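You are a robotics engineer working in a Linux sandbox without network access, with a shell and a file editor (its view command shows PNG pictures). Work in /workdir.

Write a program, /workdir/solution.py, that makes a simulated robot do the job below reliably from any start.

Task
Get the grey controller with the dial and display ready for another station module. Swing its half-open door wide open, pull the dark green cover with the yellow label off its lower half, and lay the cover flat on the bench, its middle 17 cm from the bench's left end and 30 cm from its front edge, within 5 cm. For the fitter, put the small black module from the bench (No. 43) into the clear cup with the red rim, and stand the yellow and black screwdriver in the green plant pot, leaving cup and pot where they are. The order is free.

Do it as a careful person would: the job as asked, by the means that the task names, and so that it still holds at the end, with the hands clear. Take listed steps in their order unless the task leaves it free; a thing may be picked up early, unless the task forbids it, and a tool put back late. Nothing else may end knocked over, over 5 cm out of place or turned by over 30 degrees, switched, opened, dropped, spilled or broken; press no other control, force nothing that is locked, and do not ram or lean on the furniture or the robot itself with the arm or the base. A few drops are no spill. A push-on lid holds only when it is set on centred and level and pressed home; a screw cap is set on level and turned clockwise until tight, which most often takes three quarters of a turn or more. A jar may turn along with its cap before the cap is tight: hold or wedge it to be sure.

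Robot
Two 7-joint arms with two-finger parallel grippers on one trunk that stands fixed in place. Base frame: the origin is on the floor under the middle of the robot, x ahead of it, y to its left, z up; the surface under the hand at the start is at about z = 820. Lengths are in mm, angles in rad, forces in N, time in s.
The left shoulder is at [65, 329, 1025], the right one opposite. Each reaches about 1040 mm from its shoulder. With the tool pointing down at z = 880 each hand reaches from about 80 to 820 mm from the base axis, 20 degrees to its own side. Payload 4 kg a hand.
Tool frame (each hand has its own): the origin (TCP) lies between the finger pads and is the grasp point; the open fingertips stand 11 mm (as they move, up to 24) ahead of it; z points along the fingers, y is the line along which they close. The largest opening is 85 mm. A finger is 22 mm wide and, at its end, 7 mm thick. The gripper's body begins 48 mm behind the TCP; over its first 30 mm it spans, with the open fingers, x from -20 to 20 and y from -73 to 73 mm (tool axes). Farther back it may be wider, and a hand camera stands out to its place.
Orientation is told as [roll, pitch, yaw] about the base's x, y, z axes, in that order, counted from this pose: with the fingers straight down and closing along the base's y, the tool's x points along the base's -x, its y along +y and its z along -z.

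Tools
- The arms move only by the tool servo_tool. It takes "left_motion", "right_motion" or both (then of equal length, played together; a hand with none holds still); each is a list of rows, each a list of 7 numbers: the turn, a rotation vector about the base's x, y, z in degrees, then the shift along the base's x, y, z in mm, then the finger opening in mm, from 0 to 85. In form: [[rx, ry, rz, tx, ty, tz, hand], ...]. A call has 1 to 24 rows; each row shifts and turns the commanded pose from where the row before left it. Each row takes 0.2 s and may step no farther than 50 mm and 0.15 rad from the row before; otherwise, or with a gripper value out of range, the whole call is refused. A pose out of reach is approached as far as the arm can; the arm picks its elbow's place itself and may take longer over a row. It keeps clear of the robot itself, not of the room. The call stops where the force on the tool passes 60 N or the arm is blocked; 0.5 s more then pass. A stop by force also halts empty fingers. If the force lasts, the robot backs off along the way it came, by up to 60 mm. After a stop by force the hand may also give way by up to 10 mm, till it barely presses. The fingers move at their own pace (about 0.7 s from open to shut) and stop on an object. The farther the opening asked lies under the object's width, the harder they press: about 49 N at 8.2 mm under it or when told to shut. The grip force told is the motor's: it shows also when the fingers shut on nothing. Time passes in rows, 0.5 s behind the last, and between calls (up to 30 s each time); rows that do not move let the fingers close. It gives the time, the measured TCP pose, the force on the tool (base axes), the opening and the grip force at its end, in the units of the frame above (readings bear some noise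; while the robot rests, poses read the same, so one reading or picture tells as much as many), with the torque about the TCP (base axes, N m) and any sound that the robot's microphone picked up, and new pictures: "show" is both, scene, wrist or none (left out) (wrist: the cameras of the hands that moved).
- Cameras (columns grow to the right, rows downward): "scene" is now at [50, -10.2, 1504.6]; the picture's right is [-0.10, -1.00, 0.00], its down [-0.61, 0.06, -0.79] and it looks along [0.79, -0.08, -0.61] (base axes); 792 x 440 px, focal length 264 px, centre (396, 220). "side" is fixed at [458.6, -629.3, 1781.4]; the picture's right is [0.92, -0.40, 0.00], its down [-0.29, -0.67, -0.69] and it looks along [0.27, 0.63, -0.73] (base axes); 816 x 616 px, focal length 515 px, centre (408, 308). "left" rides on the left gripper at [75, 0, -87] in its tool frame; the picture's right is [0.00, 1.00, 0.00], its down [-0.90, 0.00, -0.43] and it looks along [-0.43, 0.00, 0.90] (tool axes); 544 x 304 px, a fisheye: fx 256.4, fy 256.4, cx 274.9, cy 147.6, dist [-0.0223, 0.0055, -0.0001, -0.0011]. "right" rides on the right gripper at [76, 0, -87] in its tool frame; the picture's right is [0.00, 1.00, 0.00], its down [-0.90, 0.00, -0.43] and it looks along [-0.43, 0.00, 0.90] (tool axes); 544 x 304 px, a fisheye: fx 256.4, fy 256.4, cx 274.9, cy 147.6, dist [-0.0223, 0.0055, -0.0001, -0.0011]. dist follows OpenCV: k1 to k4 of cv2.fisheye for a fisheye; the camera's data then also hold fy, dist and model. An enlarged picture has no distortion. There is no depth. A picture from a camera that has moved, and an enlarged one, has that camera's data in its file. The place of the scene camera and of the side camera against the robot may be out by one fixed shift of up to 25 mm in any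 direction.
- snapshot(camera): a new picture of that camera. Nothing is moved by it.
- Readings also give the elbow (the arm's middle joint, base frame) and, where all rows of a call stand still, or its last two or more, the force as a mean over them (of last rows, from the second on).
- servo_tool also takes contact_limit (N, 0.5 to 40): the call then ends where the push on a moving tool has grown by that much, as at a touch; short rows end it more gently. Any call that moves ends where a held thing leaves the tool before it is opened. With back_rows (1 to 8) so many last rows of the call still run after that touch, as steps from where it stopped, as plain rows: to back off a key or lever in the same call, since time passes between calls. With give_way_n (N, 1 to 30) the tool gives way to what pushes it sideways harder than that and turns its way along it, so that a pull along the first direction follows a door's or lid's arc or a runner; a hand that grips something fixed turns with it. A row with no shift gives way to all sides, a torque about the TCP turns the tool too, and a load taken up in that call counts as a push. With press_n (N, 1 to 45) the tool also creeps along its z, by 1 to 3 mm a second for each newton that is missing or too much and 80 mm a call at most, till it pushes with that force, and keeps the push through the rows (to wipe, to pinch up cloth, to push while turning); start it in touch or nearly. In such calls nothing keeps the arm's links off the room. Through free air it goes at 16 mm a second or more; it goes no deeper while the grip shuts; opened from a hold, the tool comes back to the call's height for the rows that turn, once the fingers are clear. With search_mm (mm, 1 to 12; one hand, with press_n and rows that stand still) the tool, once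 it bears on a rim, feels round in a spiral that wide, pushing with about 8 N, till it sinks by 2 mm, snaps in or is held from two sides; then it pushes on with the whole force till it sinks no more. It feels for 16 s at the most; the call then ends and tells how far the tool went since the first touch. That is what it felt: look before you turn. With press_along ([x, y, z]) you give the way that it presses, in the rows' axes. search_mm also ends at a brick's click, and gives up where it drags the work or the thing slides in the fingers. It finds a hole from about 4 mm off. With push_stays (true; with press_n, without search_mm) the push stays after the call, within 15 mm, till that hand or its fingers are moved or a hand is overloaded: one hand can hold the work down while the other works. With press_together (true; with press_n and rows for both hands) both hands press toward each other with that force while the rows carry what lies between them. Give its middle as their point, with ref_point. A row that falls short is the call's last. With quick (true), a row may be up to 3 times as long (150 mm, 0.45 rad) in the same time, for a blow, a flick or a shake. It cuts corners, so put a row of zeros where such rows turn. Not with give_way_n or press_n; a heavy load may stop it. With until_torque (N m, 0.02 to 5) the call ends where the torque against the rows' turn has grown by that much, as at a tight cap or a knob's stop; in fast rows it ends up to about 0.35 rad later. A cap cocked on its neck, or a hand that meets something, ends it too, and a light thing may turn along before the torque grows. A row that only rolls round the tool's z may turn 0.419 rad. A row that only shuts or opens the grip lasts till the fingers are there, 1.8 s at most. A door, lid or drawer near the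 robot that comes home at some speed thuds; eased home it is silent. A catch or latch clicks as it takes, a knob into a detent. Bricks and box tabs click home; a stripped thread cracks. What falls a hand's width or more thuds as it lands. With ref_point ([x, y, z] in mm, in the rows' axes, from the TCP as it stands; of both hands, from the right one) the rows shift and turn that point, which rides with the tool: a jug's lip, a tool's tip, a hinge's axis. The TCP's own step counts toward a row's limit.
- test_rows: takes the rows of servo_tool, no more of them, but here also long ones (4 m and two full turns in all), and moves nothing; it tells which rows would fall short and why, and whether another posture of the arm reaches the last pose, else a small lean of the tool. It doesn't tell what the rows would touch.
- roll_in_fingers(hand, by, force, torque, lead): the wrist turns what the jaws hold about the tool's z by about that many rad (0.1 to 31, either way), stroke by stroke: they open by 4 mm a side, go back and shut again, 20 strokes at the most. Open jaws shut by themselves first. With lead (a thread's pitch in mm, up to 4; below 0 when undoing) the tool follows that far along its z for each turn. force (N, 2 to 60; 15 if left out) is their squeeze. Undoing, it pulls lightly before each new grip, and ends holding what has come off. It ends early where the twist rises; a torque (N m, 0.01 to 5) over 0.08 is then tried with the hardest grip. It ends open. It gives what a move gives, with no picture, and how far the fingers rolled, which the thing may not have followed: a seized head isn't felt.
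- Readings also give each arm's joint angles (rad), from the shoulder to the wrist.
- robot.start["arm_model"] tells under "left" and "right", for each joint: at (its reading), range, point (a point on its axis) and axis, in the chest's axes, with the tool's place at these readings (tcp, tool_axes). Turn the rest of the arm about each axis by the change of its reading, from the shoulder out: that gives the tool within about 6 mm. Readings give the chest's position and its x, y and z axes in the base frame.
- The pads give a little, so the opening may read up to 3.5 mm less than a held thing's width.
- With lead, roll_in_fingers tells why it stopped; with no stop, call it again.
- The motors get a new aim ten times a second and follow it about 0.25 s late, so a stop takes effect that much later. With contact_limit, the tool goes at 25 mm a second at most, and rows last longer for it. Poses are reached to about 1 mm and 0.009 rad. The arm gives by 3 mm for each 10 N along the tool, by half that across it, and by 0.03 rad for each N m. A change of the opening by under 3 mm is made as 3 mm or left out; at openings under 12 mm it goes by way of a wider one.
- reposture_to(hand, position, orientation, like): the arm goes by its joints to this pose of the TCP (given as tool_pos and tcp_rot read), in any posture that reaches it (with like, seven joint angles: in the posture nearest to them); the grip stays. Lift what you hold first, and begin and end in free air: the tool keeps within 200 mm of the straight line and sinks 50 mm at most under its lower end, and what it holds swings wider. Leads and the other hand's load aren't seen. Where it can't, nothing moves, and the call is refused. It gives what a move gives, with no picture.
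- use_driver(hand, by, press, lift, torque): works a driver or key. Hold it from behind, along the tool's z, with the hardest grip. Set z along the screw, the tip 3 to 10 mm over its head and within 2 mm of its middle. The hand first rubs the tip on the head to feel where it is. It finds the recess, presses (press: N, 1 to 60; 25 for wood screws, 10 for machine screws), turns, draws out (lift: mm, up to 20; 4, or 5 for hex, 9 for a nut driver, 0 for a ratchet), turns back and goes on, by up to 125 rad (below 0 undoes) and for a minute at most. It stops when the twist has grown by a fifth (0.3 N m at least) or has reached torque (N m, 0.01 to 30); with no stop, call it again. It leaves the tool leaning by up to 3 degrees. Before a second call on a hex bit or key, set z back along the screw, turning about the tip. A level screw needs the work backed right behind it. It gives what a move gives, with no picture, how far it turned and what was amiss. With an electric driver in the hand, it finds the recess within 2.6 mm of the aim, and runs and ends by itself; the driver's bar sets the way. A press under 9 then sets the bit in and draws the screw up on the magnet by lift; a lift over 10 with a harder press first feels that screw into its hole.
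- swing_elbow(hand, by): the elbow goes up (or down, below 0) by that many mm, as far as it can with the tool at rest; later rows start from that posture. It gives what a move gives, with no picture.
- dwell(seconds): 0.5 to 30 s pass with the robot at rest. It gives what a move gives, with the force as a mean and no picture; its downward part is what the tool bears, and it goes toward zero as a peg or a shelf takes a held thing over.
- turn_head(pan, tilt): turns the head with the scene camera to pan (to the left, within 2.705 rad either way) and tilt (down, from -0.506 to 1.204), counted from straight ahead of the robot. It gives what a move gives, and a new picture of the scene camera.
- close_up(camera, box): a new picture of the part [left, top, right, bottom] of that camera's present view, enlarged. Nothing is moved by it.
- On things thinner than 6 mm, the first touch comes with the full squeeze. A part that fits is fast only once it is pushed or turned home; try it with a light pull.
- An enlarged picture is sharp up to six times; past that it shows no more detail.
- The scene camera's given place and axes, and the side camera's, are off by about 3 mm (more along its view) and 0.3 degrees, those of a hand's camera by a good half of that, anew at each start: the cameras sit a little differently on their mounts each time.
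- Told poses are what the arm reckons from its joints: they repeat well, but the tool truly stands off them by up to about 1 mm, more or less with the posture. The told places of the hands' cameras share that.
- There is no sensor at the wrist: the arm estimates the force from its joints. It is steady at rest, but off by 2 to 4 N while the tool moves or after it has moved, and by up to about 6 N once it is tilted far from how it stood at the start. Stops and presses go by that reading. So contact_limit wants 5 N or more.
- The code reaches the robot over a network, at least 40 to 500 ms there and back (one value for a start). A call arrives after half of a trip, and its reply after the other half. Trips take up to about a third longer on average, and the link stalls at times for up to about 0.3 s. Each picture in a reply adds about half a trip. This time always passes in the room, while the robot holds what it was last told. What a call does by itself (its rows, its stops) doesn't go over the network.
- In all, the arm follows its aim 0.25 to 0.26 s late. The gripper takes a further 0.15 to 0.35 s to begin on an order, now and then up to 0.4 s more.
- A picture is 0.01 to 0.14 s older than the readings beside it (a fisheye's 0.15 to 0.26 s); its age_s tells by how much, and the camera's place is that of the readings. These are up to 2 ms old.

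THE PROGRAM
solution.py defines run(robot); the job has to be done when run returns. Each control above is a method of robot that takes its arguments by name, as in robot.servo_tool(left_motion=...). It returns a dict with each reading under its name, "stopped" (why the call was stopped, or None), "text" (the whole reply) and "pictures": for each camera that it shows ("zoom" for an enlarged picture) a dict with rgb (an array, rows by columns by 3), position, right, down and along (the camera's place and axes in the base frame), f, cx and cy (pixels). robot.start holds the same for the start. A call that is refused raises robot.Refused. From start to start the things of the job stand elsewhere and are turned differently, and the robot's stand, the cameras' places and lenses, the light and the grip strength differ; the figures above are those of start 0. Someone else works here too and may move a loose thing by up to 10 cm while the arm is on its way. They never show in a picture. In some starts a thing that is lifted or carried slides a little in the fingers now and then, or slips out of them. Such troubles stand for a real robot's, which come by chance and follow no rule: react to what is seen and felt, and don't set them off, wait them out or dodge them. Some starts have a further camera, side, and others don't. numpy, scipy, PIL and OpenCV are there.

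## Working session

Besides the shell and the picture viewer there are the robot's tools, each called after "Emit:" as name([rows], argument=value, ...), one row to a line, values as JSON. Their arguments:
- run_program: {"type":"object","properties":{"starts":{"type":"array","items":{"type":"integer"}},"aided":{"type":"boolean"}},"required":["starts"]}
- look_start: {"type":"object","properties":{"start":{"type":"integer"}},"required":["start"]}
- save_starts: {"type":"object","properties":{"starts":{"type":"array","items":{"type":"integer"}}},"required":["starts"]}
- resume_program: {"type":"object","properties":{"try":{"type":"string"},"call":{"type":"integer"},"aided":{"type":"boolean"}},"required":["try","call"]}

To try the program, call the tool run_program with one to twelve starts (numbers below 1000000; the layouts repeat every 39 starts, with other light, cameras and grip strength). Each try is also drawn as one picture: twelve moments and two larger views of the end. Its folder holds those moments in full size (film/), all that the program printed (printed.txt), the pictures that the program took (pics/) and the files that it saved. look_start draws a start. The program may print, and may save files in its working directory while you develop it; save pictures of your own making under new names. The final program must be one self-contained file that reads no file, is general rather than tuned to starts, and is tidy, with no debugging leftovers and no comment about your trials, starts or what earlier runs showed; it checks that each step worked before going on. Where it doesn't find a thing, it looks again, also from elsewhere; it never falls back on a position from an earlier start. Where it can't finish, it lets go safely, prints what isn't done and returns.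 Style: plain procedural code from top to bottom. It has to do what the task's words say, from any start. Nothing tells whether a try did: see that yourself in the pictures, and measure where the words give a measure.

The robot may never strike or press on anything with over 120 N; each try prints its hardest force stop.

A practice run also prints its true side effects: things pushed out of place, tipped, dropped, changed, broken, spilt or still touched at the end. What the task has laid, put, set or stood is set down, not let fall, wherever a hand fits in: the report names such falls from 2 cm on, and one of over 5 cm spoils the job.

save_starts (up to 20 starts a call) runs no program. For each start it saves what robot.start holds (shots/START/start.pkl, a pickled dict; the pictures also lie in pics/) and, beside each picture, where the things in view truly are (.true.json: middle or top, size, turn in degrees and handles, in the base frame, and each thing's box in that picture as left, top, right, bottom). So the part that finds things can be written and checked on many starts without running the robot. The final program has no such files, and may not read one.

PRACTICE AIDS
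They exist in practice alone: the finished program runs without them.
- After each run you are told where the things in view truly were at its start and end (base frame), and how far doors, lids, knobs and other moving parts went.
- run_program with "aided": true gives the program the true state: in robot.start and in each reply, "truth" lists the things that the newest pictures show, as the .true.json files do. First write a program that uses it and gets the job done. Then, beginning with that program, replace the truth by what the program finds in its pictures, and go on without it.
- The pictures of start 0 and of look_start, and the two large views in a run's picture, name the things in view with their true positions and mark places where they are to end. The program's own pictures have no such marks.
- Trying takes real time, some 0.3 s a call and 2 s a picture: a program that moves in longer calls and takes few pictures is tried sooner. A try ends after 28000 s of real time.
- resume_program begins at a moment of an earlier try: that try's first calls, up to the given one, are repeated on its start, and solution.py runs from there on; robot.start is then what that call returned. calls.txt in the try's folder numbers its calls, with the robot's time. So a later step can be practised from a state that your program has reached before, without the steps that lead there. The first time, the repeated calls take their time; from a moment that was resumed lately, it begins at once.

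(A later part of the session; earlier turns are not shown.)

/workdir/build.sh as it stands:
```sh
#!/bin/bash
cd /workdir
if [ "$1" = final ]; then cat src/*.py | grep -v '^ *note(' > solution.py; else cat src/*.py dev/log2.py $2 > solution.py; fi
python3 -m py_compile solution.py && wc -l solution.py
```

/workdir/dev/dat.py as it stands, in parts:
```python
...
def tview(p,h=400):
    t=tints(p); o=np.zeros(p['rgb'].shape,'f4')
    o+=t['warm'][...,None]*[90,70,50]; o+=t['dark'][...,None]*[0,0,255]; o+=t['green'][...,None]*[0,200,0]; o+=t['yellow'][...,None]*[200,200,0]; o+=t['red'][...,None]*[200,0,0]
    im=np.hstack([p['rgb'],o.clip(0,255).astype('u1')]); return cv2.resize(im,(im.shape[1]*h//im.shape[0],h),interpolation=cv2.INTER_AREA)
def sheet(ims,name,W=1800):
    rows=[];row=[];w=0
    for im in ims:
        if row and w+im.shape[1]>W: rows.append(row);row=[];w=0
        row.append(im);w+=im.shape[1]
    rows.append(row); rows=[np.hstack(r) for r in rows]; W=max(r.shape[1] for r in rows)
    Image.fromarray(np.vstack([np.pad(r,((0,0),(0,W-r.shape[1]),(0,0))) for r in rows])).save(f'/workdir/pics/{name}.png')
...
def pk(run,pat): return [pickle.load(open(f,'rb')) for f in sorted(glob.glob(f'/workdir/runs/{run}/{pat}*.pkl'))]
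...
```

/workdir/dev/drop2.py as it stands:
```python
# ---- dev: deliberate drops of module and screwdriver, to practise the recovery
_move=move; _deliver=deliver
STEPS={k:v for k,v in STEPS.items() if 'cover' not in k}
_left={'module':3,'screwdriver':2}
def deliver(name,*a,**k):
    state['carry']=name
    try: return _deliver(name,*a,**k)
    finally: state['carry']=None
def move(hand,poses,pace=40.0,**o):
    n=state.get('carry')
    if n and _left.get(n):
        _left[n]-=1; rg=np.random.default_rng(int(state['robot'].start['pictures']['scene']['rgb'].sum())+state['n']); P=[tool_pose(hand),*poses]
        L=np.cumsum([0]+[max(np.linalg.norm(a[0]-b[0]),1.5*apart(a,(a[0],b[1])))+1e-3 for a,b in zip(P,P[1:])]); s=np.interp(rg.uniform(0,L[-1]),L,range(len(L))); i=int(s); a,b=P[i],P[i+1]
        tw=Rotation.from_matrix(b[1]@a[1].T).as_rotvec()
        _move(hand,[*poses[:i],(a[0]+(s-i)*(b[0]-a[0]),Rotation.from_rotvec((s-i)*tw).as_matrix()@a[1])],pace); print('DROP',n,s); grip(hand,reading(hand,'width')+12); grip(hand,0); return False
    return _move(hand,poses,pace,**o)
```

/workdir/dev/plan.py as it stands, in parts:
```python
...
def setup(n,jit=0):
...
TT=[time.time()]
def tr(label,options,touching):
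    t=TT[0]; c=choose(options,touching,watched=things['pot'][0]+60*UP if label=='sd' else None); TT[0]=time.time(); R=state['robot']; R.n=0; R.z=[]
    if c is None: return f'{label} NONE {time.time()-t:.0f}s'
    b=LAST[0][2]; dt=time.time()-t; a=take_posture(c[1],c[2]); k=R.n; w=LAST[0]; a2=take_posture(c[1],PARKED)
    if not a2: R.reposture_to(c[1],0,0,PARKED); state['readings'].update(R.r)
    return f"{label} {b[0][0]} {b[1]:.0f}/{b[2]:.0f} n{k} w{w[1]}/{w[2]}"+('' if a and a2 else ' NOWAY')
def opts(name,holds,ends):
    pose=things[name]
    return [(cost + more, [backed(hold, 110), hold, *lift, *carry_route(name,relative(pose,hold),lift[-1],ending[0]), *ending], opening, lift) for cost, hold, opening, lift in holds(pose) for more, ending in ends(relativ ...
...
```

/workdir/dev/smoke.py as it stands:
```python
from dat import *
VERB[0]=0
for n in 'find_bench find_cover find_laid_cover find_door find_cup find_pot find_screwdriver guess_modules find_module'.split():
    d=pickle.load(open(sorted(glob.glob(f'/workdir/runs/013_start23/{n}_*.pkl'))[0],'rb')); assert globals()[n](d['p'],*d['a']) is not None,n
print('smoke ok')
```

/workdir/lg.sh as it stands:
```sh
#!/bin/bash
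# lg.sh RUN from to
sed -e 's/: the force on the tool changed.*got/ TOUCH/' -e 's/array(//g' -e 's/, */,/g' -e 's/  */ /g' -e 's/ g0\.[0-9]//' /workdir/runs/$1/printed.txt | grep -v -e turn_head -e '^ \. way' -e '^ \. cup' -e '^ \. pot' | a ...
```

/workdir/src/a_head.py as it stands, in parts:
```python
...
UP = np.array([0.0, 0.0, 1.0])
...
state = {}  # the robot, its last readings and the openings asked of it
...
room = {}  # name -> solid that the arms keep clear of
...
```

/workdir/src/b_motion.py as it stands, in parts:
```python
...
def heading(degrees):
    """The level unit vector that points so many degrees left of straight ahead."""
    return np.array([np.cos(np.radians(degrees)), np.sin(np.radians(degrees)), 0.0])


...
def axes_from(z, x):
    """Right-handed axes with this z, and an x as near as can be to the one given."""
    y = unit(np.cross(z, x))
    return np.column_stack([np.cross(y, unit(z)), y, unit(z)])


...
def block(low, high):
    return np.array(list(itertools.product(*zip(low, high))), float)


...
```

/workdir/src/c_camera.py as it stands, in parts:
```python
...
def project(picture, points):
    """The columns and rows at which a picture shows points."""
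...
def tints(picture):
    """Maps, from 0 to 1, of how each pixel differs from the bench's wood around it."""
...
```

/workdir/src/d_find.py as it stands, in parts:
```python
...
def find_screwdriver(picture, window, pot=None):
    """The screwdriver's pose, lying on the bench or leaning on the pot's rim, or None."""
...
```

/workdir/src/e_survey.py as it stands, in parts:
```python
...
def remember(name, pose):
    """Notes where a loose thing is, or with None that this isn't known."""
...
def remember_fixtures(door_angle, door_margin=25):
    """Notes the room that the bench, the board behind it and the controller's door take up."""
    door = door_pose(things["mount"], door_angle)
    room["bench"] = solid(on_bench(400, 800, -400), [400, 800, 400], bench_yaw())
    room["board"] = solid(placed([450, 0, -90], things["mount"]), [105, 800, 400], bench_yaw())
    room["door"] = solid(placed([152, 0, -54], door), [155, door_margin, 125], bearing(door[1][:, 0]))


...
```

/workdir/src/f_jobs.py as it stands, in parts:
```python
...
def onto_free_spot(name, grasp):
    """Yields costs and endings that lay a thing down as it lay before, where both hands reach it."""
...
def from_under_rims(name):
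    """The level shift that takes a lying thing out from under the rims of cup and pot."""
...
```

```bash
cd /workdir && ./build.sh dev dev/drop2.py && cd dev && OMP_NUM_THREADS=1 python3 -W ignore smoke.py && cat > plan2.py <<'E'
from plan import *
for n,cup,pot,c,y in ((38,(587,-6),(500,-141),(382,-140),140),(35,(618,-75),(576,-297),(608,-146),-149),(34,(635,-137),(469,-414),(580,-228),-150)):
    setup(n); remember_fixtures(160); del room['module']
    remember('cup',(np.array([*cup,820.]),np.eye(3))); remember('pot',(np.array([*pot,820.]),np.eye(3)))
    remember('screwdriver',(np.array([*c,835.5])-59*heading(y),axes_from(heading(y),UP))); state['free spots']=np.array([[380,100,820.]]); TT[0]=time.time()
    print(n,from_under_rims('screwdriver'),tr('sd',opts('screwdriver',screwdriver_holds,into_pot),['screwdriver']),tr('relay',opts('screwdriver',screwdriver_holds,lambda g:onto_free_spot('screwdriver',g)),['screwdriver']))
E
OMP_NUM_THREADS=1 python3 -W ignore plan2.py
```

```text
1412 solution.py
smoke ok
38 [ -5.7 -10.6   0. ] sd NONE 2s relay l 22/31 n3 w1989/49
35 [ 4.3 -3.7  0. ] sd NONE 1s relay r 28/56 n2 w3150/14
34 [ 7.8 -7.5  0. ] sd NONE 1s relay r 22/30 n2 w1216/55
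```

Emit:
run_program(starts=[34,35,37,38,6,9], aided=true)

```text
start 34: the program ran to its end; ended at 380 s after 183 calls; force stops 0; side effects: battery new was pushed out of place; picture: runs/018_start34/film.png
truly, at the start (base frame, mm): controller door middle [725.0, 149.0, 1277.0], turned to 80.0 degrees (shut 0.0, open 165.0); terminal cover middle [874.0, -30.0, 1224.0], turned -90.0 degrees; bench top top [565.0, -480.0, 820.0], turned -90.0 degrees; station module middle [613.0, 75.0, 837.0], turned -82.0 degrees; catch cup middle [637.0, -147.0, 868.0], turned -112.0 degrees; flat screwdriver middle [349.0, 12.0, 835.0], turned -144.0 degrees; plastic plant pot middle [469.0, -414.0, 880.0], turned 174.0 degrees; door latch middle [603.0, 134.0, 1258.0], turned to 0.0 degrees (shut 90.0, open 0.0); block battery middle [616.0, -249.0, 828.0], turned -70.0 degrees; sponge middle [330.0, -600.0, 836.0]
truly, at the end (base frame, mm): controller door middle [839.0, 307.0, 1277.0], turned to 160.3 degrees (shut 0.0, open 165.0); terminal cover middle [874.0, -30.0, 1224.0], turned -90.0 degrees; bench top top [565.0, -480.0, 820.0], turned -90.0 degrees; station module middle [639.0, -148.0, 835.0], turned -114.0 degrees; catch cup middle [638.0, -147.0, 868.0], turned -113.0 degrees; flat screwdriver middle [480.0, -392.0, 908.0], turned -119.0 degrees; plastic plant pot middle [469.0, -414.0, 880.0], turned 174.0 degrees; insulating tape middle [300.0, -800.0, 829.0], turned -90.0 degrees; sponge middle [330.0, -600.0, 836.0]; cross screwdriver middle [270.0, -1050.0, 835.0], turned -90.0 degrees; barbed elbow middle [487.0, -902.0, 831.0], turned -90.0 degrees; pipe offcut middle [500.0, -760.0, 828.0], turned -60.0 degrees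; barbed tee middle [487.0, -968.0, 831.0], turned -90.0 degrees
truly, parts that move: controller door turns from 0 (shut) to 165 (open) degrees: 80 at the start, 80 to 160.3 on the way, 160.3 at the end; door latch turns from 90 (shut) to 0 (open) degrees: 0 at the start, 0 to 0 on the way, 0 at the end; drip timer door turns from 0 (shut) to 115 (open) degrees: 0 at the start, 0 to 0 on the way, 0 at the end; station one bleed lever turns from 0 (shut) to 90 (open) degrees: 0 at the start, 0 to 0 on the way, 0 at the end; rain bypass switch slides from 0 (shut) to 13 (open) mm: -0 at the start, -0 to -0 on the way, -0 at the end; controller dial turns from 0 (shut) to 315 (open) degrees: 0 at the start, 0 to 0 on the way, 0 at the end; receiver antenna turns from 0 (shut) to 90 (open) degrees: 0 at the start, 0 to 0 on the way, 0 at the end; controller start button slides from 0 (shut) to 2 (open) mm: -0 at the start, -0 to -0 on the way, -0 at the end

start 35: the program ran to its end; ended at 485 s after 207 calls; force stops 0; side effects: flat screwdriver was dropped, not set down; picture: runs/018_start35/film.png
truly, at the start (base frame, mm): controller door middle [825.0, 149.0, 1277.0], turned to 80.0 degrees (shut 0.0, open 165.0); terminal cover middle [974.0, -30.0, 1224.0], turned -90.0 degrees; bench top top [665.0, -480.0, 820.0], turned -90.0 degrees; station module middle [713.0, 75.0, 837.0], turned -82.0 degrees; catch cup middle [584.0, -94.0, 868.0], turned -79.0 degrees; flat screwdriver middle [389.0, 165.0, 835.0], turned 2.0 degrees; plastic plant pot middle [578.0, -276.0, 880.0], turned 49.0 degrees; sponge middle [430.0, -600.0, 836.0]; door latch middle [703.0, 134.0, 1258.0], turned to 0.0 degrees (shut 90.0, open 0.0)
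truly, at the end (base frame, mm): controller door middle [940.0, 307.0, 1277.0], turned to 160.7 degrees (shut 0.0, open 165.0); terminal cover middle [974.0, -30.0, 1224.0], turned -90.0 degrees; bench top top [665.0, -480.0, 820.0], turned -90.0 degrees; station module middle [608.0, -77.0, 835.0], turned -129.0 degrees; catch cup middle [609.0, -76.0, 868.0], turned -86.0 degrees; flat screwdriver middle [563.0, -249.0, 921.0], turned -60.0 degrees; plastic plant pot middle [579.0, -278.0, 880.0], turned 49.0 degrees; insulating tape middle [400.0, -800.0, 829.0], turned -90.0 degrees; sponge middle [430.0, -600.0, 836.0]; cross screwdriver middle [370.0, -1050.0, 835.0], turned -90.0 degrees
truly, parts that move: controller door turns from 0 (shut) to 165 (open) degrees: 80 at the start, 80 to 160.7 on the way, 160.7 at the end; door latch turns from 90 (shut) to 0 (open) degrees: 0 at the start, 0 to 0 on the way, 0 at the end; controller dial turns from 0 (shut) to 315 (open) degrees: 0 at the start, 0 to 0 on the way, 0 at the end; controller start button slides from 0 (shut) to 2 (open) mm: -0 at the start, -0 to -0 on the way, -0 at the end; drip timer door turns from 0 (shut) to 115 (open) degrees: 0 at the start, 0 to 0 on the way, 0 at the end; next button slides from 0 (shut) to 2 (open) mm: -0 at the start, -0 to -0 on the way, -0 at the end; program slider slides from 0 (shut) to 20 (open) mm: 0 at the start, 0 to 0 on the way, 0 at the end; plus button slides from 0 (shut) to 2 (open) mm: -0 at the start, -0 to -0 on the way, -0 at the end

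start 37: the program ran to its end; ended at 509 s after 209 calls; force stops 0; side effects: none; picture: runs/018_start37/film.png
truly, at the start (base frame, mm): controller door middle [775.0, 199.0, 1277.0], turned to 80.0 degrees (shut 0.0, open 165.0); terminal cover middle [924.0, 20.0, 1224.0], turned -90.0 degrees; bench top top [615.0, -430.0, 820.0], turned -90.0 degrees; station module middle [663.0, 125.0, 837.0], turned -82.0 degrees; catch cup middle [551.0, -60.0, 868.0], turned -94.0 degrees; flat screwdriver middle [321.0, -56.0, 835.0], turned -87.0 degrees; plastic plant pot middle [560.0, -437.0, 880.0], turned 11.0 degrees; door latch middle [653.0, 184.0, 1258.0], turned to 0.0 degrees (shut 90.0, open 0.0); sponge middle [380.0, -550.0, 836.0]; block battery middle [666.0, -199.0, 828.0], turned -70.0 degrees
truly, at the end (base frame, mm): controller door middle [893.0, 358.0, 1277.0], turned to 161.7 degrees (shut 0.0, open 165.0); terminal cover middle [924.0, 20.0, 1224.0], turned -90.0 degrees; bench top top [615.0, -430.0, 820.0], turned -90.0 degrees; station module middle [556.0, -69.0, 835.0], turned 94.0 degrees; catch cup middle [552.0, -67.0, 868.0], turned -94.0 degrees; flat screwdriver middle [581.0, -469.0, 921.0], turned 117.0 degrees; plastic plant pot middle [560.0, -437.0, 880.0], turned 11.0 degrees; insulating tape middle [350.0, -750.0, 829.0], turned -90.0 degrees; cross screwdriver middle [320.0, -1000.0, 835.0], turned -90.0 degrees; sponge middle [380.0, -550.0, 836.0]; barbed elbow middle [537.0, -852.0, 831.0], turned -90.0 degrees
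truly, parts that move: controller door turns from 0 (shut) to 165 (open) degrees: 80 at the start, 80 to 161.7 on the way, 161.7 at the end; door latch turns from 90 (shut) to 0 (open) degrees: 0 at the start, 0 to 0 on the way, 0 at the end; drip timer door turns from 0 (shut) to 115 (open) degrees: 0 at the start, 0 to 0 on the way, 0 at the end; station one bleed lever turns from 0 (shut) to 90 (open) degrees: 0 at the start, 0 to 0 on the way, 0 at the end; controller dial turns from 0 (shut) to 315 (open) degrees: 0 at the start, 0 to 0 on the way, 0 at the end; rain bypass switch slides from 0 (shut) to 13 (open) mm: -0 at the start, -0 to -0 on the way, -0 at the end; program slider slides from 0 (shut) to 20 (open) mm: 0 at the start, 0 to 0 on the way, 0 at the end; receiver antenna turns from 0 (shut) to 90 (open) degrees: 0 at the start, 0 to 0 on the way, 0 at the end

start 38: the program ran to its end; ended at 528 s after 205 calls; force stops 0; side effects: flat screwdriver is still touched; picture: runs/018_start38/film.png
truly, at the start (base frame, mm): controller door middle [725.0, 199.0, 1277.0], turned to 80.0 degrees (shut 0.0, open 165.0); terminal cover middle [874.0, 20.0, 1224.0], turned -90.0 degrees; bench top top [565.0, -430.0, 820.0], turned -90.0 degrees; station module middle [613.0, 125.0, 837.0], turned -82.0 degrees; catch cup middle [583.0, 3.0, 868.0], turned 74.0 degrees; flat screwdriver middle [318.0, -104.0, 835.0], turned 76.0 degrees; plastic plant pot middle [497.0, -145.0, 880.0], turned 175.0 degrees; door latch middle [603.0, 184.0, 1258.0], turned to 0.0 degrees (shut 90.0, open 0.0); sponge middle [330.0, -550.0, 836.0]; block battery middle [616.0, -199.0, 828.0], turned -70.0 degrees; catch cup middle [655.0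, -560.0, 868.0], turned -90.0 degrees
truly, at the end (base frame, mm): controller door middle [843.0, 358.0, 1277.0], turned to 161.7 degrees (shut 0.0, open 165.0); terminal cover middle [874.0, 20.0, 1224.0], turned -90.0 degrees; bench top top [565.0, -430.0, 820.0], turned -90.0 degrees; station module middle [581.0, 4.0, 835.0], turned 60.0 degrees; catch cup middle [582.0, 4.0, 868.0], turned 73.0 degrees; flat screwdriver middle [145.0, -165.0, 747.0], turned 87.0 degrees; plastic plant pot middle [496.0, -144.0, 880.0], turned 175.0 degrees; insulating tape middle [300.0, -750.0, 829.0], turned -90.0 degrees; cross screwdriver middle [270.0, -1000.0, 835.0], turned -90.0 degrees; sponge middle [330.0, -550.0, 836.0]; barbed elbow middle [487.0, -852.0, 831.0], turned -90.0 degrees; barbed tee middle [487.0, -918.0, 831.0], turned -90.0 degrees; pipe offcut middle [500.0, -710.0, 828.0], turned -60.0 degrees; samples tray middle [510.0, -890.0, 840.0], turned -90.0 degrees
truly, parts that move: controller door turns from 0 (shut) to 165 (open) degrees: 80 at the start, 80 to 161.7 on the way, 161.7 at the end; door latch turns from 90 (shut) to 0 (open) degrees: 0 at the start, 0 to 0 on the way, 0 at the end; station one bleed lever turns from 0 (shut) to 90 (open) degrees: 0 at the start, 0 to 0 on the way, 0 at the end; drip timer door turns from 0 (shut) to 115 (open) degrees: 0 at the start, 0 to 0 on the way, 0 at the end; controller dial turns from 0 (shut) to 315 (open) degrees: 0 at the start, 0 to 0 on the way, 0 at the end; receiver antenna turns from 0 (shut) to 90 (open) degrees: 0 at the start, 0 to 0 on the way, 0 at the end; controller start button slides from 0 (shut) to 2 (open) mm: -0 at the start, -0 to -0 on the way, -0 at the end; station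 three bleed lever turns from 0 (shut) to 90 (open) degrees: 0 at the start, 0 to 0 on the way, 0 at the end

start 6: the program ran to its end; ended at 431 s after 176 calls; force stops 0; side effects: none; picture: runs/018_start6/film.png
truly, at the start (base frame, mm): controller door middle [725.0, 199.0, 1277.0], turned to 80.0 degrees (shut 0.0, open 165.0); terminal cover middle [874.0, 20.0, 1224.0], turned -90.0 degrees; bench top top [565.0, -430.0, 820.0], turned -90.0 degrees; station module middle [613.0, 125.0, 837.0], turned -82.0 degrees; catch cup middle [628.0, -92.0, 868.0], turned -144.0 degrees; flat screwdriver middle [295.0, 174.0, 835.0], turned 37.0 degrees; plastic plant pot middle [463.0, -142.0, 880.0], turned -113.0 degrees; door latch middle [603.0, 184.0, 1258.0], turned to 0.0 degrees (shut 90.0, open 0.0); sponge middle [330.0, -550.0, 836.0]; block battery middle [616.0, -199.0, 828.0], turned -70.0 degrees; catch cup middle [655.0, -560.0, 868.0], turned -90.0 degrees
truly, at the end (base frame, mm): controller door middle [841.0, 357.0, 1277.0], turned to 161.0 degrees (shut 0.0, open 165.0); terminal cover middle [874.0, 20.0, 1224.0], turned -90.0 degrees; bench top top [565.0, -430.0, 820.0], turned -90.0 degrees; station module middle [618.0, -70.0, 841.0], turned -19.0 degrees; catch cup middle [620.0, -72.0, 868.0], turned -147.0 degrees; flat screwdriver middle [457.0, -92.0, 939.0], turned -72.0 degrees; plastic plant pot middle [464.0, -144.0, 880.0], turned -113.0 degrees; insulating tape middle [300.0, -750.0, 829.0], turned -90.0 degrees; cross screwdriver middle [270.0, -1000.0, 835.0], turned -90.0 degrees; sponge middle [330.0, -550.0, 836.0]; barbed elbow middle [487.0, -852.0, 831.0], turned -90.0 degrees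; barbed tee middle [487.0, -918.0, 831.0], turned -90.0 degrees; pipe offcut middle [500.0, -710.0, 828.0], turned -60.0 degrees; samples tray middle [510.0, -890.0, 840.0], turned -90.0 degrees
truly, parts that move: controller door turns from 0 (shut) to 165 (open) degrees: 80 at the start, 80 to 161 on the way, 161 at the end; door latch turns from 90 (shut) to 0 (open) degrees: 0 at the start, 0 to 0 on the way, 0 at the end; station one bleed lever turns from 0 (shut) to 90 (open) degrees: 0 at the start, 0 to 0 on the way, 0 at the end; drip timer door turns from 0 (shut) to 115 (open) degrees: 0 at the start, 0 to 0 on the way, 0 at the end; controller dial turns from 0 (shut) to 315 (open) degrees: 0 at the start, 0 to 0 on the way, 0 at the end; receiver antenna turns from 0 (shut) to 90 (open) degrees: 0 at the start, 0 to 0 on the way, 0 at the end; controller start button slides from 0 (shut) to 2 (open) mm: -0 at the start, -0 to -0 on the way, -0 at the end; station three bleed lever turns from 0 (shut) to 90 (open) degrees: 0 at the start, 0 to 0 on the way, 0 at the end

start 9: the program ran to its end; ended at 837 s after 319 calls; force stops 0; side effects: battery new tipped; cup was pushed out of place; battery new was pushed out of place; picture: runs/018_start9/film.png
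truly, at the start (base frame, mm): controller door middle [775.0, 199.0, 1277.0], turned to 80.0 degrees (shut 0.0, open 165.0); terminal cover middle [924.0, 20.0, 1224.0], turned -90.0 degrees; bench top top [615.0, -430.0, 820.0], turned -90.0 degrees; station module middle [663.0, 125.0, 837.0], turned -82.0 degrees; catch cup middle [632.0, -105.0, 868.0], turned 173.0 degrees; flat screwdriver middle [402.0, 225.0, 835.0], turned 46.0 degrees; plastic plant pot middle [499.0, -373.0, 880.0], turned 167.0 degrees; door latch middle [653.0, 184.0, 1258.0], turned to 0.0 degrees (shut 90.0, open 0.0); sponge middle [380.0, -550.0, 836.0]; block battery middle [666.0, -199.0, 828.0], turned -70.0 degrees
truly, at the end (base frame, mm): controller door middle [892.0, 358.0, 1277.0], turned to 161.5 degrees (shut 0.0, open 165.0); terminal cover middle [924.0, 20.0, 1224.0], turned -90.0 degrees; bench top top [615.0, -430.0, 820.0], turned -90.0 degrees; station module middle [912.0, -244.0, 831.0], turned -17.0 degrees; catch cup middle [617.0, -100.0, 868.0], turned 118.0 degrees; flat screwdriver middle [513.0, -393.0, 917.0], turned 94.0 degrees; plastic plant pot middle [498.0, -370.0, 880.0], turned 168.0 degrees; insulating tape middle [350.0, -750.0, 829.0], turned -90.0 degrees; cross screwdriver middle [320.0, -1000.0, 835.0], turned -90.0 degrees; sponge middle [380.0, -550.0, 836.0]; barbed elbow middle [537.0, -852.0, 831.0], turned -90.0 degrees
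truly, parts that move: controller door turns from 0 (shut) to 165 (open) degrees: 80 at the start, 80 to 161.5 on the way, 161.5 at the end; door latch turns from 90 (shut) to 0 (open) degrees: 0 at the start, 0 to 0 on the way, 0 at the end; drip timer door turns from 0 (shut) to 115 (open) degrees: 0 at the start, 0 to 0 on the way, 0 at the end; station one bleed lever turns from 0 (shut) to 90 (open) degrees: 0 at the start, 0 to 0 on the way, 0 at the end; rain bypass switch slides from 0 (shut) to 13 (open) mm: -0 at the start, -0 to -0 on the way, -0 at the end; controller dial turns from 0 (shut) to 315 (open) degrees: 0 at the start, 0 to 0 on the way, 0 at the end; receiver antenna turns from 0 (shut) to 90 (open) degrees: 0 at the start, 0 to 0 on the way, 0 at the end; rain sensor test pin slides from 0 (shut) to 4 (open) mm: -0 at the start, -0 to -0 on the way, -0 at the end
```

```bash
cd /workdir && python3 ev.py '018_*'
```

```text
018_start34 D23 M38 M58 M77 M97 S121 S139 S156 n=183 ['All done.'] cup2 pot3 scr8 mod6 | 12:refused 49:left 70:thud 90:thud 150:thud
018_start35 D22 M38 M57 M76 M97 S128 S146 S164 S188 S199 S201 S203 S205 n=207 ['Not done: stand the screwdriver in the pot'] cup2 pot2 scr86 mod5 | 50:thud 69:thud 140:thud 158:thud 188:noplan 188:noplan 199:noplan 199:noplan 201:noplan 201:noplan 203:noplan 203:noplan 205:noplan 205:noplan
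018_start37 D22 M43 M62 M81 M100 S118 S137 S155 M180 n=209 ['All done.'] cup3 pot4 scr4 mod6 | 22:refused 24:refused 26:refused 55:thud 73:left 149:thud
018_start38 D24 M38 M57 M76 M88 S109 M155 n=205 ['Not done: stand the screwdriver in the pot'] cup5 pot3 scr3 mod9 | 13:refused 50:thud
018_start6 D26 M40 M60 M81 M101 S126 M148 M159 n=176 ['All done.'] cup1 pot3 scr11 mod51 | 14:refused 52:leftthud 73:thud 94:thud 164:left
018_start9 D25 M50 M70 M89 M130 S169 S186 S205 M237 M260 M297 n=319 ['All done.'] cup4 pot4 scr8 mod433 | 13:refused 25:refused 27:refused 29:dq2.61 30:dq1.43 32:refused 34:refused 63:thud 101:thud 179:left 218:thud
```

```bash
cd /workdir; for s in 34 35 37 38 6 9; do echo "== $s"; grep -B4 -A7 '^DROP' runs/018_start$s/printed.txt | grep -e DROP -e '^  T' | sed 's/  T //; s/\.0//g; s/flat screwdriver/sd/; s/station module/mod/; s/plastic plant //; s/catch //; s/\(DROP [a-z]\)[a-z]* \(....\).*/ \1\2 ->/; s/, /,/g' | tr '\n' ' '; echo; done; ./lg.sh 018_start9 104 131 | grep -e module | cut -c1-140 | tail -22
```

```text
== 34
mod [616,-19,831] 142 90   DROP m2.60 -> mod [616,-21,950] 25 90   DROP m1.74 -> mod [598,6,831] 166 90  mod [604,-27,979] 75 90   DROP m2056 -> mod [551,-72,831] 111 90  sd [408,-252,882] -145 3   DROP s1544 -> sd [435,-286,827] -160 159  sd [436,-289,827] -162 173  sd [442,-308,1096] -157 163   DROP s2.15 -> sd [472,-274,827] -134 173  
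== 35
mod [647,-4,963] -101 12   DROP m2.19 -> mod [503,5,838] -62 4  mod [499,4,837] -60 10  mod [512,-9,966] -56 9   DROP m2590 -> mod [385,-96,837] -56 10  mod [421,-94,873] -56 10   DROP m0.47 -> mod [355,-139,836] -56 158  sd [486,25,1058] -1 0   DROP s1.76 -> sd [466,44,827] -8 173  sd [534,-97,1093] -41 150   DROP s2.29 -> mod [608,-77,835] -129 90  cup [609,-76,868] -86 0  sd [552,-89,828] -78 164  sd [555,-89,827] -81 173  
== 37
mod [601,11,964] -118 6   DROP m2.36 -> mod [577,94,831] -115 90  mod [568,59,831] -143 90   DROP m2.66 -> mod [565,59,885] 7 90   DROP m1.16 -> mod [553,43,831] -69 90  sd [323,-60,868] -87 7   DROP s0194 -> sd [322,-57,835] -86 22  sd [452,-270,1055] -86 22   DROP s1.74 -> sd [487,-252,835] -94 24  sd [494,-252,835] -95 0  
== 38
mod [599,61,966] -132 6   DROP m2.51 -> mod [645,275,831] 151 90  mod [627,207,867] -118 90   DROP m0.50 -> mod [634,231,831] 145 90  mod [607,132,962] 168 90   DROP m1.84 -> mod [593,152,831] 101 90  sd [439,-138,1078] 96 40   DROP s2.57 -> sd [208,-206,834] 65 81  sd [145,-165,747] 87 173  
== 6
mod [685,-17,831] -4 90   DROP m2.78 -> mod [684,-19,943] 47 91   DROP m1.71 -> mod [616,-4,837] -78 10  mod [617,-6,968] -81 9   DROP m2176 -> mod [442,-33,840] -81 1  mod [434,-34,837] -81 10  sd [466,-85,1072] -50 63   DROP s2.82 -> sd [457,-92,939] -58 81  
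== 9
mod [644,-65,964] -23 8   DROP m2.72 -> mod [701,34,831] -142 90  mod [622,-76,969] 7 80   DROP m2.76 -> mod [705,-142,834] -11 101  cup [619,-101,868] 119 0  mod [705,-145,831] 15 90  mod [666,-117,975] -132 88   DROP m2.47 -> mod [902,-244,837] 175 52  mod [912,-244,831] -17 90  sd [464,33,926] 43 1   DROP s1.22 -> sd [420,97,835] 7 23  sd [419,103,835] 8 0  sd [514,-355,1071] 97 62   DROP s2.87 -> sd [513,-393,917] 94 55  pot [498,-370,880] 168 0  
 . module [ 347.58 -610.87 837. ] [(-67,[-0.37])),(-15,[-0.07])),(-3,[-0.04,0.31]))] 0.15
 . module [ 355.82 -566.34 831. ] [(44,[0.31])),(56,[0.44])),(66,[0.45,0.29]))] 0.22
 . module [ 363.71 -579.66 837. ] [(1392,[0.18])),(2487,[0.36])),(2500,[0.36,0.37]))] 0.3
 . module [503.4 356.85 831. ] [(172,[0.49])),(222,[0.53])),(216,[ 0.53,-0.21]))] 0.89
 . module [ 355.82 -566.36 831. ] [(44,[0.31])),(56,[0.44])),(66,[0.45,0.29]))] 0.22
 . module [ 362.54 -582.44 831. ] [(3141,[0.29])),(4654,[0.49])),(4476,[0.48,0.17]))] 0.3
 . module [ 484.15 -337.5 837. ] [(52,[0.22])),(55,[0.23])),(63,[0.24,0.43]))] 0.5
 . module [ 484.15 -337.48 837. ] [(52,[0.22])),(55,[0.23])),(63,[0.24,0.43]))] 0.5
 . module [ 861.67 -455.68 831. ] [(238,[0.75])),(266,[0.74])),(277,[0.72,0.28]))] 1.23
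 . module [235.27 335.65 837. ] [(222,[0.62])),(272,[0.63])),(312,[0.65,0.31]))] 1.71
 . module [ 663.14 -198.98 837. ] [(42,[0.17])),(132,[0.52])),(149,[0.51,0.74]))] 0.0
 . module [ 663.54 -199.38 831. ] [(-337,[-0.03])),(3493,[0.32])),(3955,[0.3 ,0.57]))] -0.0
 SEEN module [ 663.5 -199.4 831. ] ERR [-248.5 44.6 0. ]
== module_is_in_cup -> False 35
== put_module_in_cup
```

```bash
cd /workdir && ./lg.sh 018_start35 162 199 | grep -e SEEN -e driver -e 'T flat' -e snapshot| grep -v -e 'SEEN cup' -e 'SEEN pot' | cut -c1-130; echo; ./lg.sh 018_start6 144 176 | grep -v -e choose -e driver -e 'SEEN pot' -e 'SEEN scr' -e repos| cut -c1-130; echo; ./lg.sh 018_start37 100 120 | grep -v -e choose -e driver -e 'SEEN pot' -e 'SEEN scr' -e repos| cut -c1-130
```

```text
 . driver [545.5 -32.04 835.5 ] [0.46 0.46 0.28 2.41] [0.73 0.64]
 SEEN screwdriver [552.3 -90.6 835.5] ERR [-2.7 -1.6 8.5]
== screwdriver_is_in_pot -> False 46
== stand_screwdriver_in_pot
 [169] snapshot left
 . driver [544.86 -30.61 835.5 ] [0.52 0.97 0.32 1.54] [0.98 0.4 ]
 SEEN screwdriver [555. -88.7 835.5] ERR [0. 0.3 8.5]
 T flat screwdriver [550.0,-89.0,863.0] -80.0 174 
 INHAND screwdriver [-47. -0. 50.]
 T flat screwdriver [536.0,-164.0,1082.0] -105.0 116 
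 INHAND screwdriver [-48. -0. 51.]
 T flat screwdriver [563.0,-252.0,1067.0] -61.0 62 
 INHAND screwdriver [-49. 0. 50.]
 T flat screwdriver [565.0,-251.0,970.0] -59.0 62 
 INHAND screwdriver [-48. 0. 50.]
 T flat screwdriver [565.0,-254.0,923.0] -60.0 61 
 INHAND screwdriver [-49. 1. 50.]
 T flat screwdriver [563.0,-249.0,921.0] -60.0 58 
== stand_screwdriver_in_pot -> None 50
== screwdriver_is_in_pot
 . driver [ 546.53 -227.77 961.73] [ 0.16 -0.02 -0.01] [0.39 0.29]
 . driver [ 689.57 -282.86 835.5 ] [ 0.15 -0.43 -0.03 0.02] [0.28 0.31]
 . driver [ 673.89 -287.14 835.5 ] [ 0.24 -0.14 -0.4 -0.08] [0.43 0.27]
 SEEN screwdriver [ 614.9 -287.5 835.5] ERR [ 51.9 -38.5 -85.5]
== screwdriver_is_in_pot -> False 52
== stand_screwdriver_in_pot
== stand_screwdriver_in_pot -> None 64
== screwdriver_is_in_pot
 . driver [ 554.05 -227.15 961.92] [ 0.12 -0.03 0.03] [0.48 0.25]
 . driver [ 688.49 -283.13 835.5 ] [ 0.15 -0.42 -0.07 0.06] [0.29 0.31]
 . driver [ 673.66 -287.07 835.5 ] [ 0.23 -0.13 -0.41 -0.02] [0.44 0.26]
 SEEN screwdriver [ 614.8 -283.5 835.5] ERR [ 51.8 -34.5 -85.5]
== screwdriver_is_in_pot -> False 66
 . driver [ 553.62 -227.02 962.95] [ 0.12 -0.02 0.06] [0.49 0.26]
 . driver [ 689.27 -283.29 835.5 ] [ 0.16 -0.51 0.02 0.06] [0.25 0.32]
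 . driver [ 673.77 -287.45 835.5 ] [ 0.24 -0.13 -0.4 -0.02] [0.44 0.28]
 SEEN screwdriver [ 614.8 -287.9 835.5] ERR [ 51.8 -38.9 -85.5]
 [195] snapshot right
 SEEN module [606.6 -76. 834. ] ERR [-1.4 1. -1. ]
== screwdriver_is_in_pot
 . driver [ 546.2 -227.79 961.9 ] [ 0.17 -0.01 -0.03] [0.39 0.28]
 . driver [ 688.32 -283.04 835.5 ] [ 0.15 -0.42 -0.08 0.02] [0.29 0.31]
 . driver [ 673.65 -287.33 835.5 ] [ 0.24 -0.12 -0.42 -0.07] [0.44 0.27]
 SEEN screwdriver [ 614.7 -287.5 835.5] ERR [ 51.7 -38.5 -85.5]
== screwdriver_is_in_pot -> False 70
== stand_screwdriver_in_pot
== stand_screwdriver_in_pot -> None 81
== screwdriver_is_in_pot

 [145] close_up scene
 SEEN cup [627.2 -91. 867.5] ERR [ 1.2 0. -0.5]
== door_is_open
 . door 161.0
== door_is_open -> True 38
== module_is_in_cup
 [147] close_up scene
 SEEN cup [627.2 -91. 867.5] ERR [ 1.2 0. -0.5]
 . module [570.89 -96.3 842. ] [(240,[0.77])),(207,[0.71])),(190,[ 0.62,-0.42]))] 0.15
 [148] close_up scene
 . module [571.36 -96.23 842. ] [(9923,[0.93])),(9576,[0.89])),(8023,[ 0.89,-0.5 ]))] 0.21
 . module [ 773.6 -709.84 842. ] [(264,[0.93])),(252,[0.91])),(245,[ 0.91,-0.22]))] 2.04
 SEEN module [571.4 -96.2 842. ] ERR [-50.6 -4.2 1. ]
== module_is_in_cup -> False 39
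== put_module_in_cup
 [152] 368.5 servo r p[591.1,-83.9,961.5] w64.1 F[-0.9,1.3,0.1] 
 T station module [622.0,-87.0,842.0] -15.0 43 
 T catch cup [623.0,-88.0,868.0] -143.0 3 
 [153] 369.9 servo r p[585.9,-91.3,923.3] w66.1 g4.8 F[0.0,-2.7,15.2] 
 T station module [622.0,-81.0,841.0] -15.0 40 
 T catch cup [625.0,-83.0,868.0] -143.0 0 
 [154] 371.6 servo r p[592.4,-80.3,981.0] w64.1 F[-0.2,-1.1,-0.3] 
== put_module_in_cup -> None 43
== module_is_in_cup
 [158] close_up scene
 SEEN cup [626.2 -82. 867.5] ERR [ 1.2 1. -0.5]
 . module [573.25 -96.46 842. ] [(238,[0.76])),(207,[0.71])),(201,[ 0.63,-0.5 ]))] 0.18
 [159] close_up scene
 . module [571.36 -96.24 842. ] [(9922,[0.93])),(9624,[0.89])),(7991,[ 0.73,-0.5 ]))] 0.21
 . module [ 773.39 -709.63 842. ] [(264,[0.93])),(252,[0.91])),(245,[ 0.92,-0.33]))] 2.04
 SEEN module [571.4 -96.2 842. ] ERR [-50.6 -15.2 1. ]
== module_is_in_cup -> False 45
== put_module_in_cup
 [162] 395.3 servo r p[590.7,-83.9,961.7] w64.1 F[0.2,-1.6,-0.4] 
 T station module [620.0,-76.0,842.0] -16.0 41 
 T catch cup [622.0,-78.0,867.0] -143.0 2 
 [163] 396.8 servo r p[588.2,-91.5,923.3] w66.4 g5.9 F[1.2,-3.2,13.5] 
 T station module [618.0,-70.0,841.0] -19.0 40 
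 T catch cup [620.0,-72.0,868.0] -147.0 0 
 [164] 397.9 servo r p[586.3,-85.3,933.9] w64.4 F[0.2,0.0,-0.6] stopped in row 2 (right hand): the held thing left the tool; the c
== put_module_in_cup -> None 49
== module_is_in_cup
 [169] close_up scene
 SEEN cup [621.2 -71. 867.5] ERR [ 1.2 1. -0.5]
 . module [582.18 -89.71 831. ] [(239,[0.77])),(246,[0.72])),(222,[ 0.7 ,-0.49]))] 0.43
 . module [ 773.41 -709.69 842. ] [(264,[0.93])),(250,[0.89])),(240,[ 0.88,-0.33]))] 2.03
 [172] snapshot right
 . module [ 485.93 -692.46 837. ] [(36,[0.2])),(35,[0.24])),(36,[0.3,0. ]))] 0.0
 SEEN module [615.7 -71. 834. ] ERR [-2.3 -1. -7. ]
== module_is_in_cup -> True 53
 [176] close_up scene
 SEEN cup [621.2 -71. 867.5] ERR [ 1.2 1. -0.5]
All done.
 

 [100] close_up scene
 . module [556.53 41.4 831. ] [(7524,[0.72])),(8610,[0.8])),(8164,[ 0.84,-0.39]))] 0.03
 SEEN module [556.5 41.4 831. ] ERR [ 3.5 -1.6 0. ]
== module_is_in_cup -> False 25
== put_module_in_cup
 [104] 254.4 servo l p[556.4,41.9,962.0] w64.0 F[0.1,0.7,2.3] 
 [105] 256.1 servo l p[556.4,41.2,911.6] w64.0 F[-0.2,0.8,0.9] 
 [106] snapshot left
 [107] close_up left
 . module [552.13 39.39 831. ] [(14957,[0.73])),(16907,[0.77])),(16868,[0.74,0.09]))] 0.03
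 SEEN module [552.1 39.4 831. ] ERR [-0.9 -3.6 0. ]
 [108] 258.9 servo l p[552.3,39.0,887.5] w64.0 F[0.3,1.0,0.8] 
 T catch cup [552.0,-63.0,867.0] -94.0 0 
 [109] 260.5 servo l p[552.8,39.1,885.2] w64.0 F[-0.4,0.9,0.7] stopped in row 3 (left hand) TOUCH 
 [110] 261.9 servo l p[552.8,38.9,885.4] w64.0 F[-0.5,0.7,0.4] 
 [111] 264.2 servo l p[552.0,40.0,982.0] w64.0 F[-0.8,1.4,-0.9] 
== put_module_in_cup -> None 28
== module_is_in_cup
 [115] close_up scene
 SEEN cup [555.4 -64. 867.5] ERR [ 3.4 1. -0.5]
 . module [559.24 45.45 831. ] [(240,[0.62])),(255,[0.64])),(244,[ 0.7 ,-0.48]))] 0.02
 [116] close_up scene
 . module [556.51 41.4 831. ] [(7519,[0.72])),(8601,[0.8])),(8154,[ 0.84,-0.38]))] 0.03
 SEEN module [556.5 41.4 831. ] ERR [ 3.5 -1.6 0. ]
== module_is_in_cup -> False 31
 [118] close_up scene
 SEEN cup [555.4 -64. 867.5] ERR [ 3.4 1. -0.5]
```

```bash
cd /workdir/dev && cat t1.py; ls ../runs/018_start35/find_screwdriver_18* ../runs/018_start35/find_screwdriver_19*; OMP_NUM_THREADS=1 python3 -W ignore - <<'E'
from dat import *
ims=[]
for run,n in (('018_start35','188'),('018_start6','147'),('018_start34','17'),('018_start9','23')):
    d=pk(run,'find_screwdriver_'+n)[-1]; p=d['p']; pot=d['a'][1]; q=project(p,pot[0]+block([-110,-110,0],[110,110,200])); lo=q.min(0).astype(int).clip(0); hi=q.max(0).astype(int)
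    t=tints(p); c=dict(p,rgb=p['rgb'][lo[1]:hi[1],lo[0]:hi[0]],tints={k:v[lo[1]:hi[1],lo[0]:hi[0]] for k,v in t.items()}); ims.append(tview(c,300).clip(0,255).astype('u1')); print(hi-lo); find_screwdriver(p,*d['a'])
sheet(ims,'v1',1500)
E
```

```text
from dat import *
import dat
ims=[]
_f=fit_outline
def fo(*a):
    r=_f(*a); print(r[0][0],round(r[1]),r[2]); R.append(r); return r
dat.fit_outline=fo
for run,n in zip(sys.argv[1::2],sys.argv[2::2]):
    d=pk(run,'find_screwdriver_'+n)[0]; p=d['p']; R=[]
    r=find_screwdriver(p,*d['a']); p8=dict(p,rgb=p['rgb'].clip(0,255).astype('u1'))
    tv=tview(p8,p['rgb'].shape[0]); W=p['rgb'].shape[1]; b=max(R,key=lambda r:r[1])[0]
    ims+=[overlay(p8,b,DP,300,60),overlay(dict(p,rgb=tv[:,W:]),b,DP,300,60)]
sheet(ims,'v1')
../runs/018_start35/find_screwdriver_188_070.pkl
../runs/018_start35/find_screwdriver_190_073.pkl
../runs/018_start35/find_screwdriver_192_076.pkl
../runs/018_start35/find_screwdriver_199_083.pkl
[207 207]
      . driver [ 546.5 -227.8  961.7] [ 0.2 -0.  -0. ] [0.4 0.3]
      . driver [ 689.6 -282.9  835.5] [ 0.2 -0.4 -0.   0. ] [0.3 0.3]
      . driver [ 673.9 -287.1  835.5] [ 0.2 -0.1 -0.4 -0.1] [0.4 0.3]
[172 188]
      . driver [463.1 -81.4 985.9] [0.4 0.9 0.3] [0.6 0.5]
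[218 182]
      . driver [ 497.1 -368.4  955.1] [0.6 0.9 0.6] [0.8 0.7]Traceback (most recent call last):
  File "<stdin>", line 4, in <module>
IndexError: list index out of range
```

View /workdir/pics/v1.png

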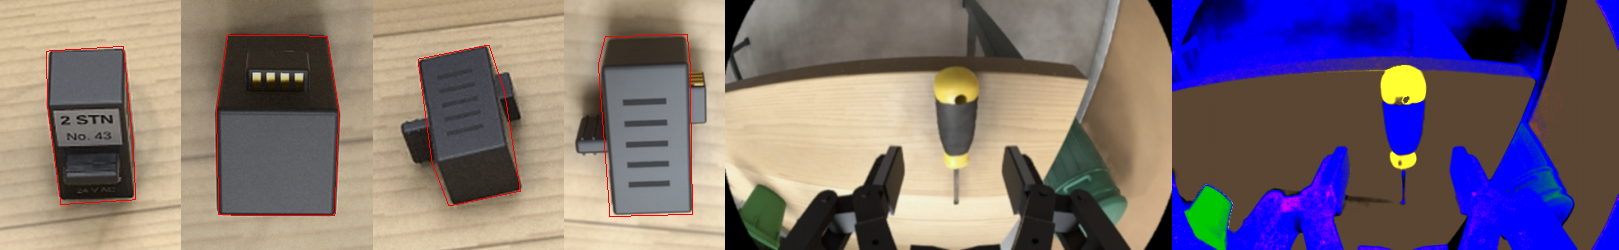

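```bash
cd /workdir/dev && OMP_NUM_THREADS=1 python3 -W ignore - <<'E'
from dat import *
ims=[]
for run,n in (('018_start35','188'),('018_start6','147')):
    d=pk(run,'find_screwdriver_'+n)[-1]; p=d['p']; pot=d['a'][1]; q=project(p,pot[0]+block([-110,-110,0],[110,110,200])); lo=q.min(0).astype(int).clip(0); hi=q.max(0).astype(int)
    t=tints(p); c=dict(p,rgb=p['rgb'][lo[1]:hi[1],lo[0]:hi[0]],tints={k:v[lo[1]:hi[1],lo[0]:hi[0]] for k,v in t.items()}); ims.append(tview(c,350).clip(0,255).astype('u1'))
sheet(ims,'v2',1500)
E
```

```text
(no output)
```

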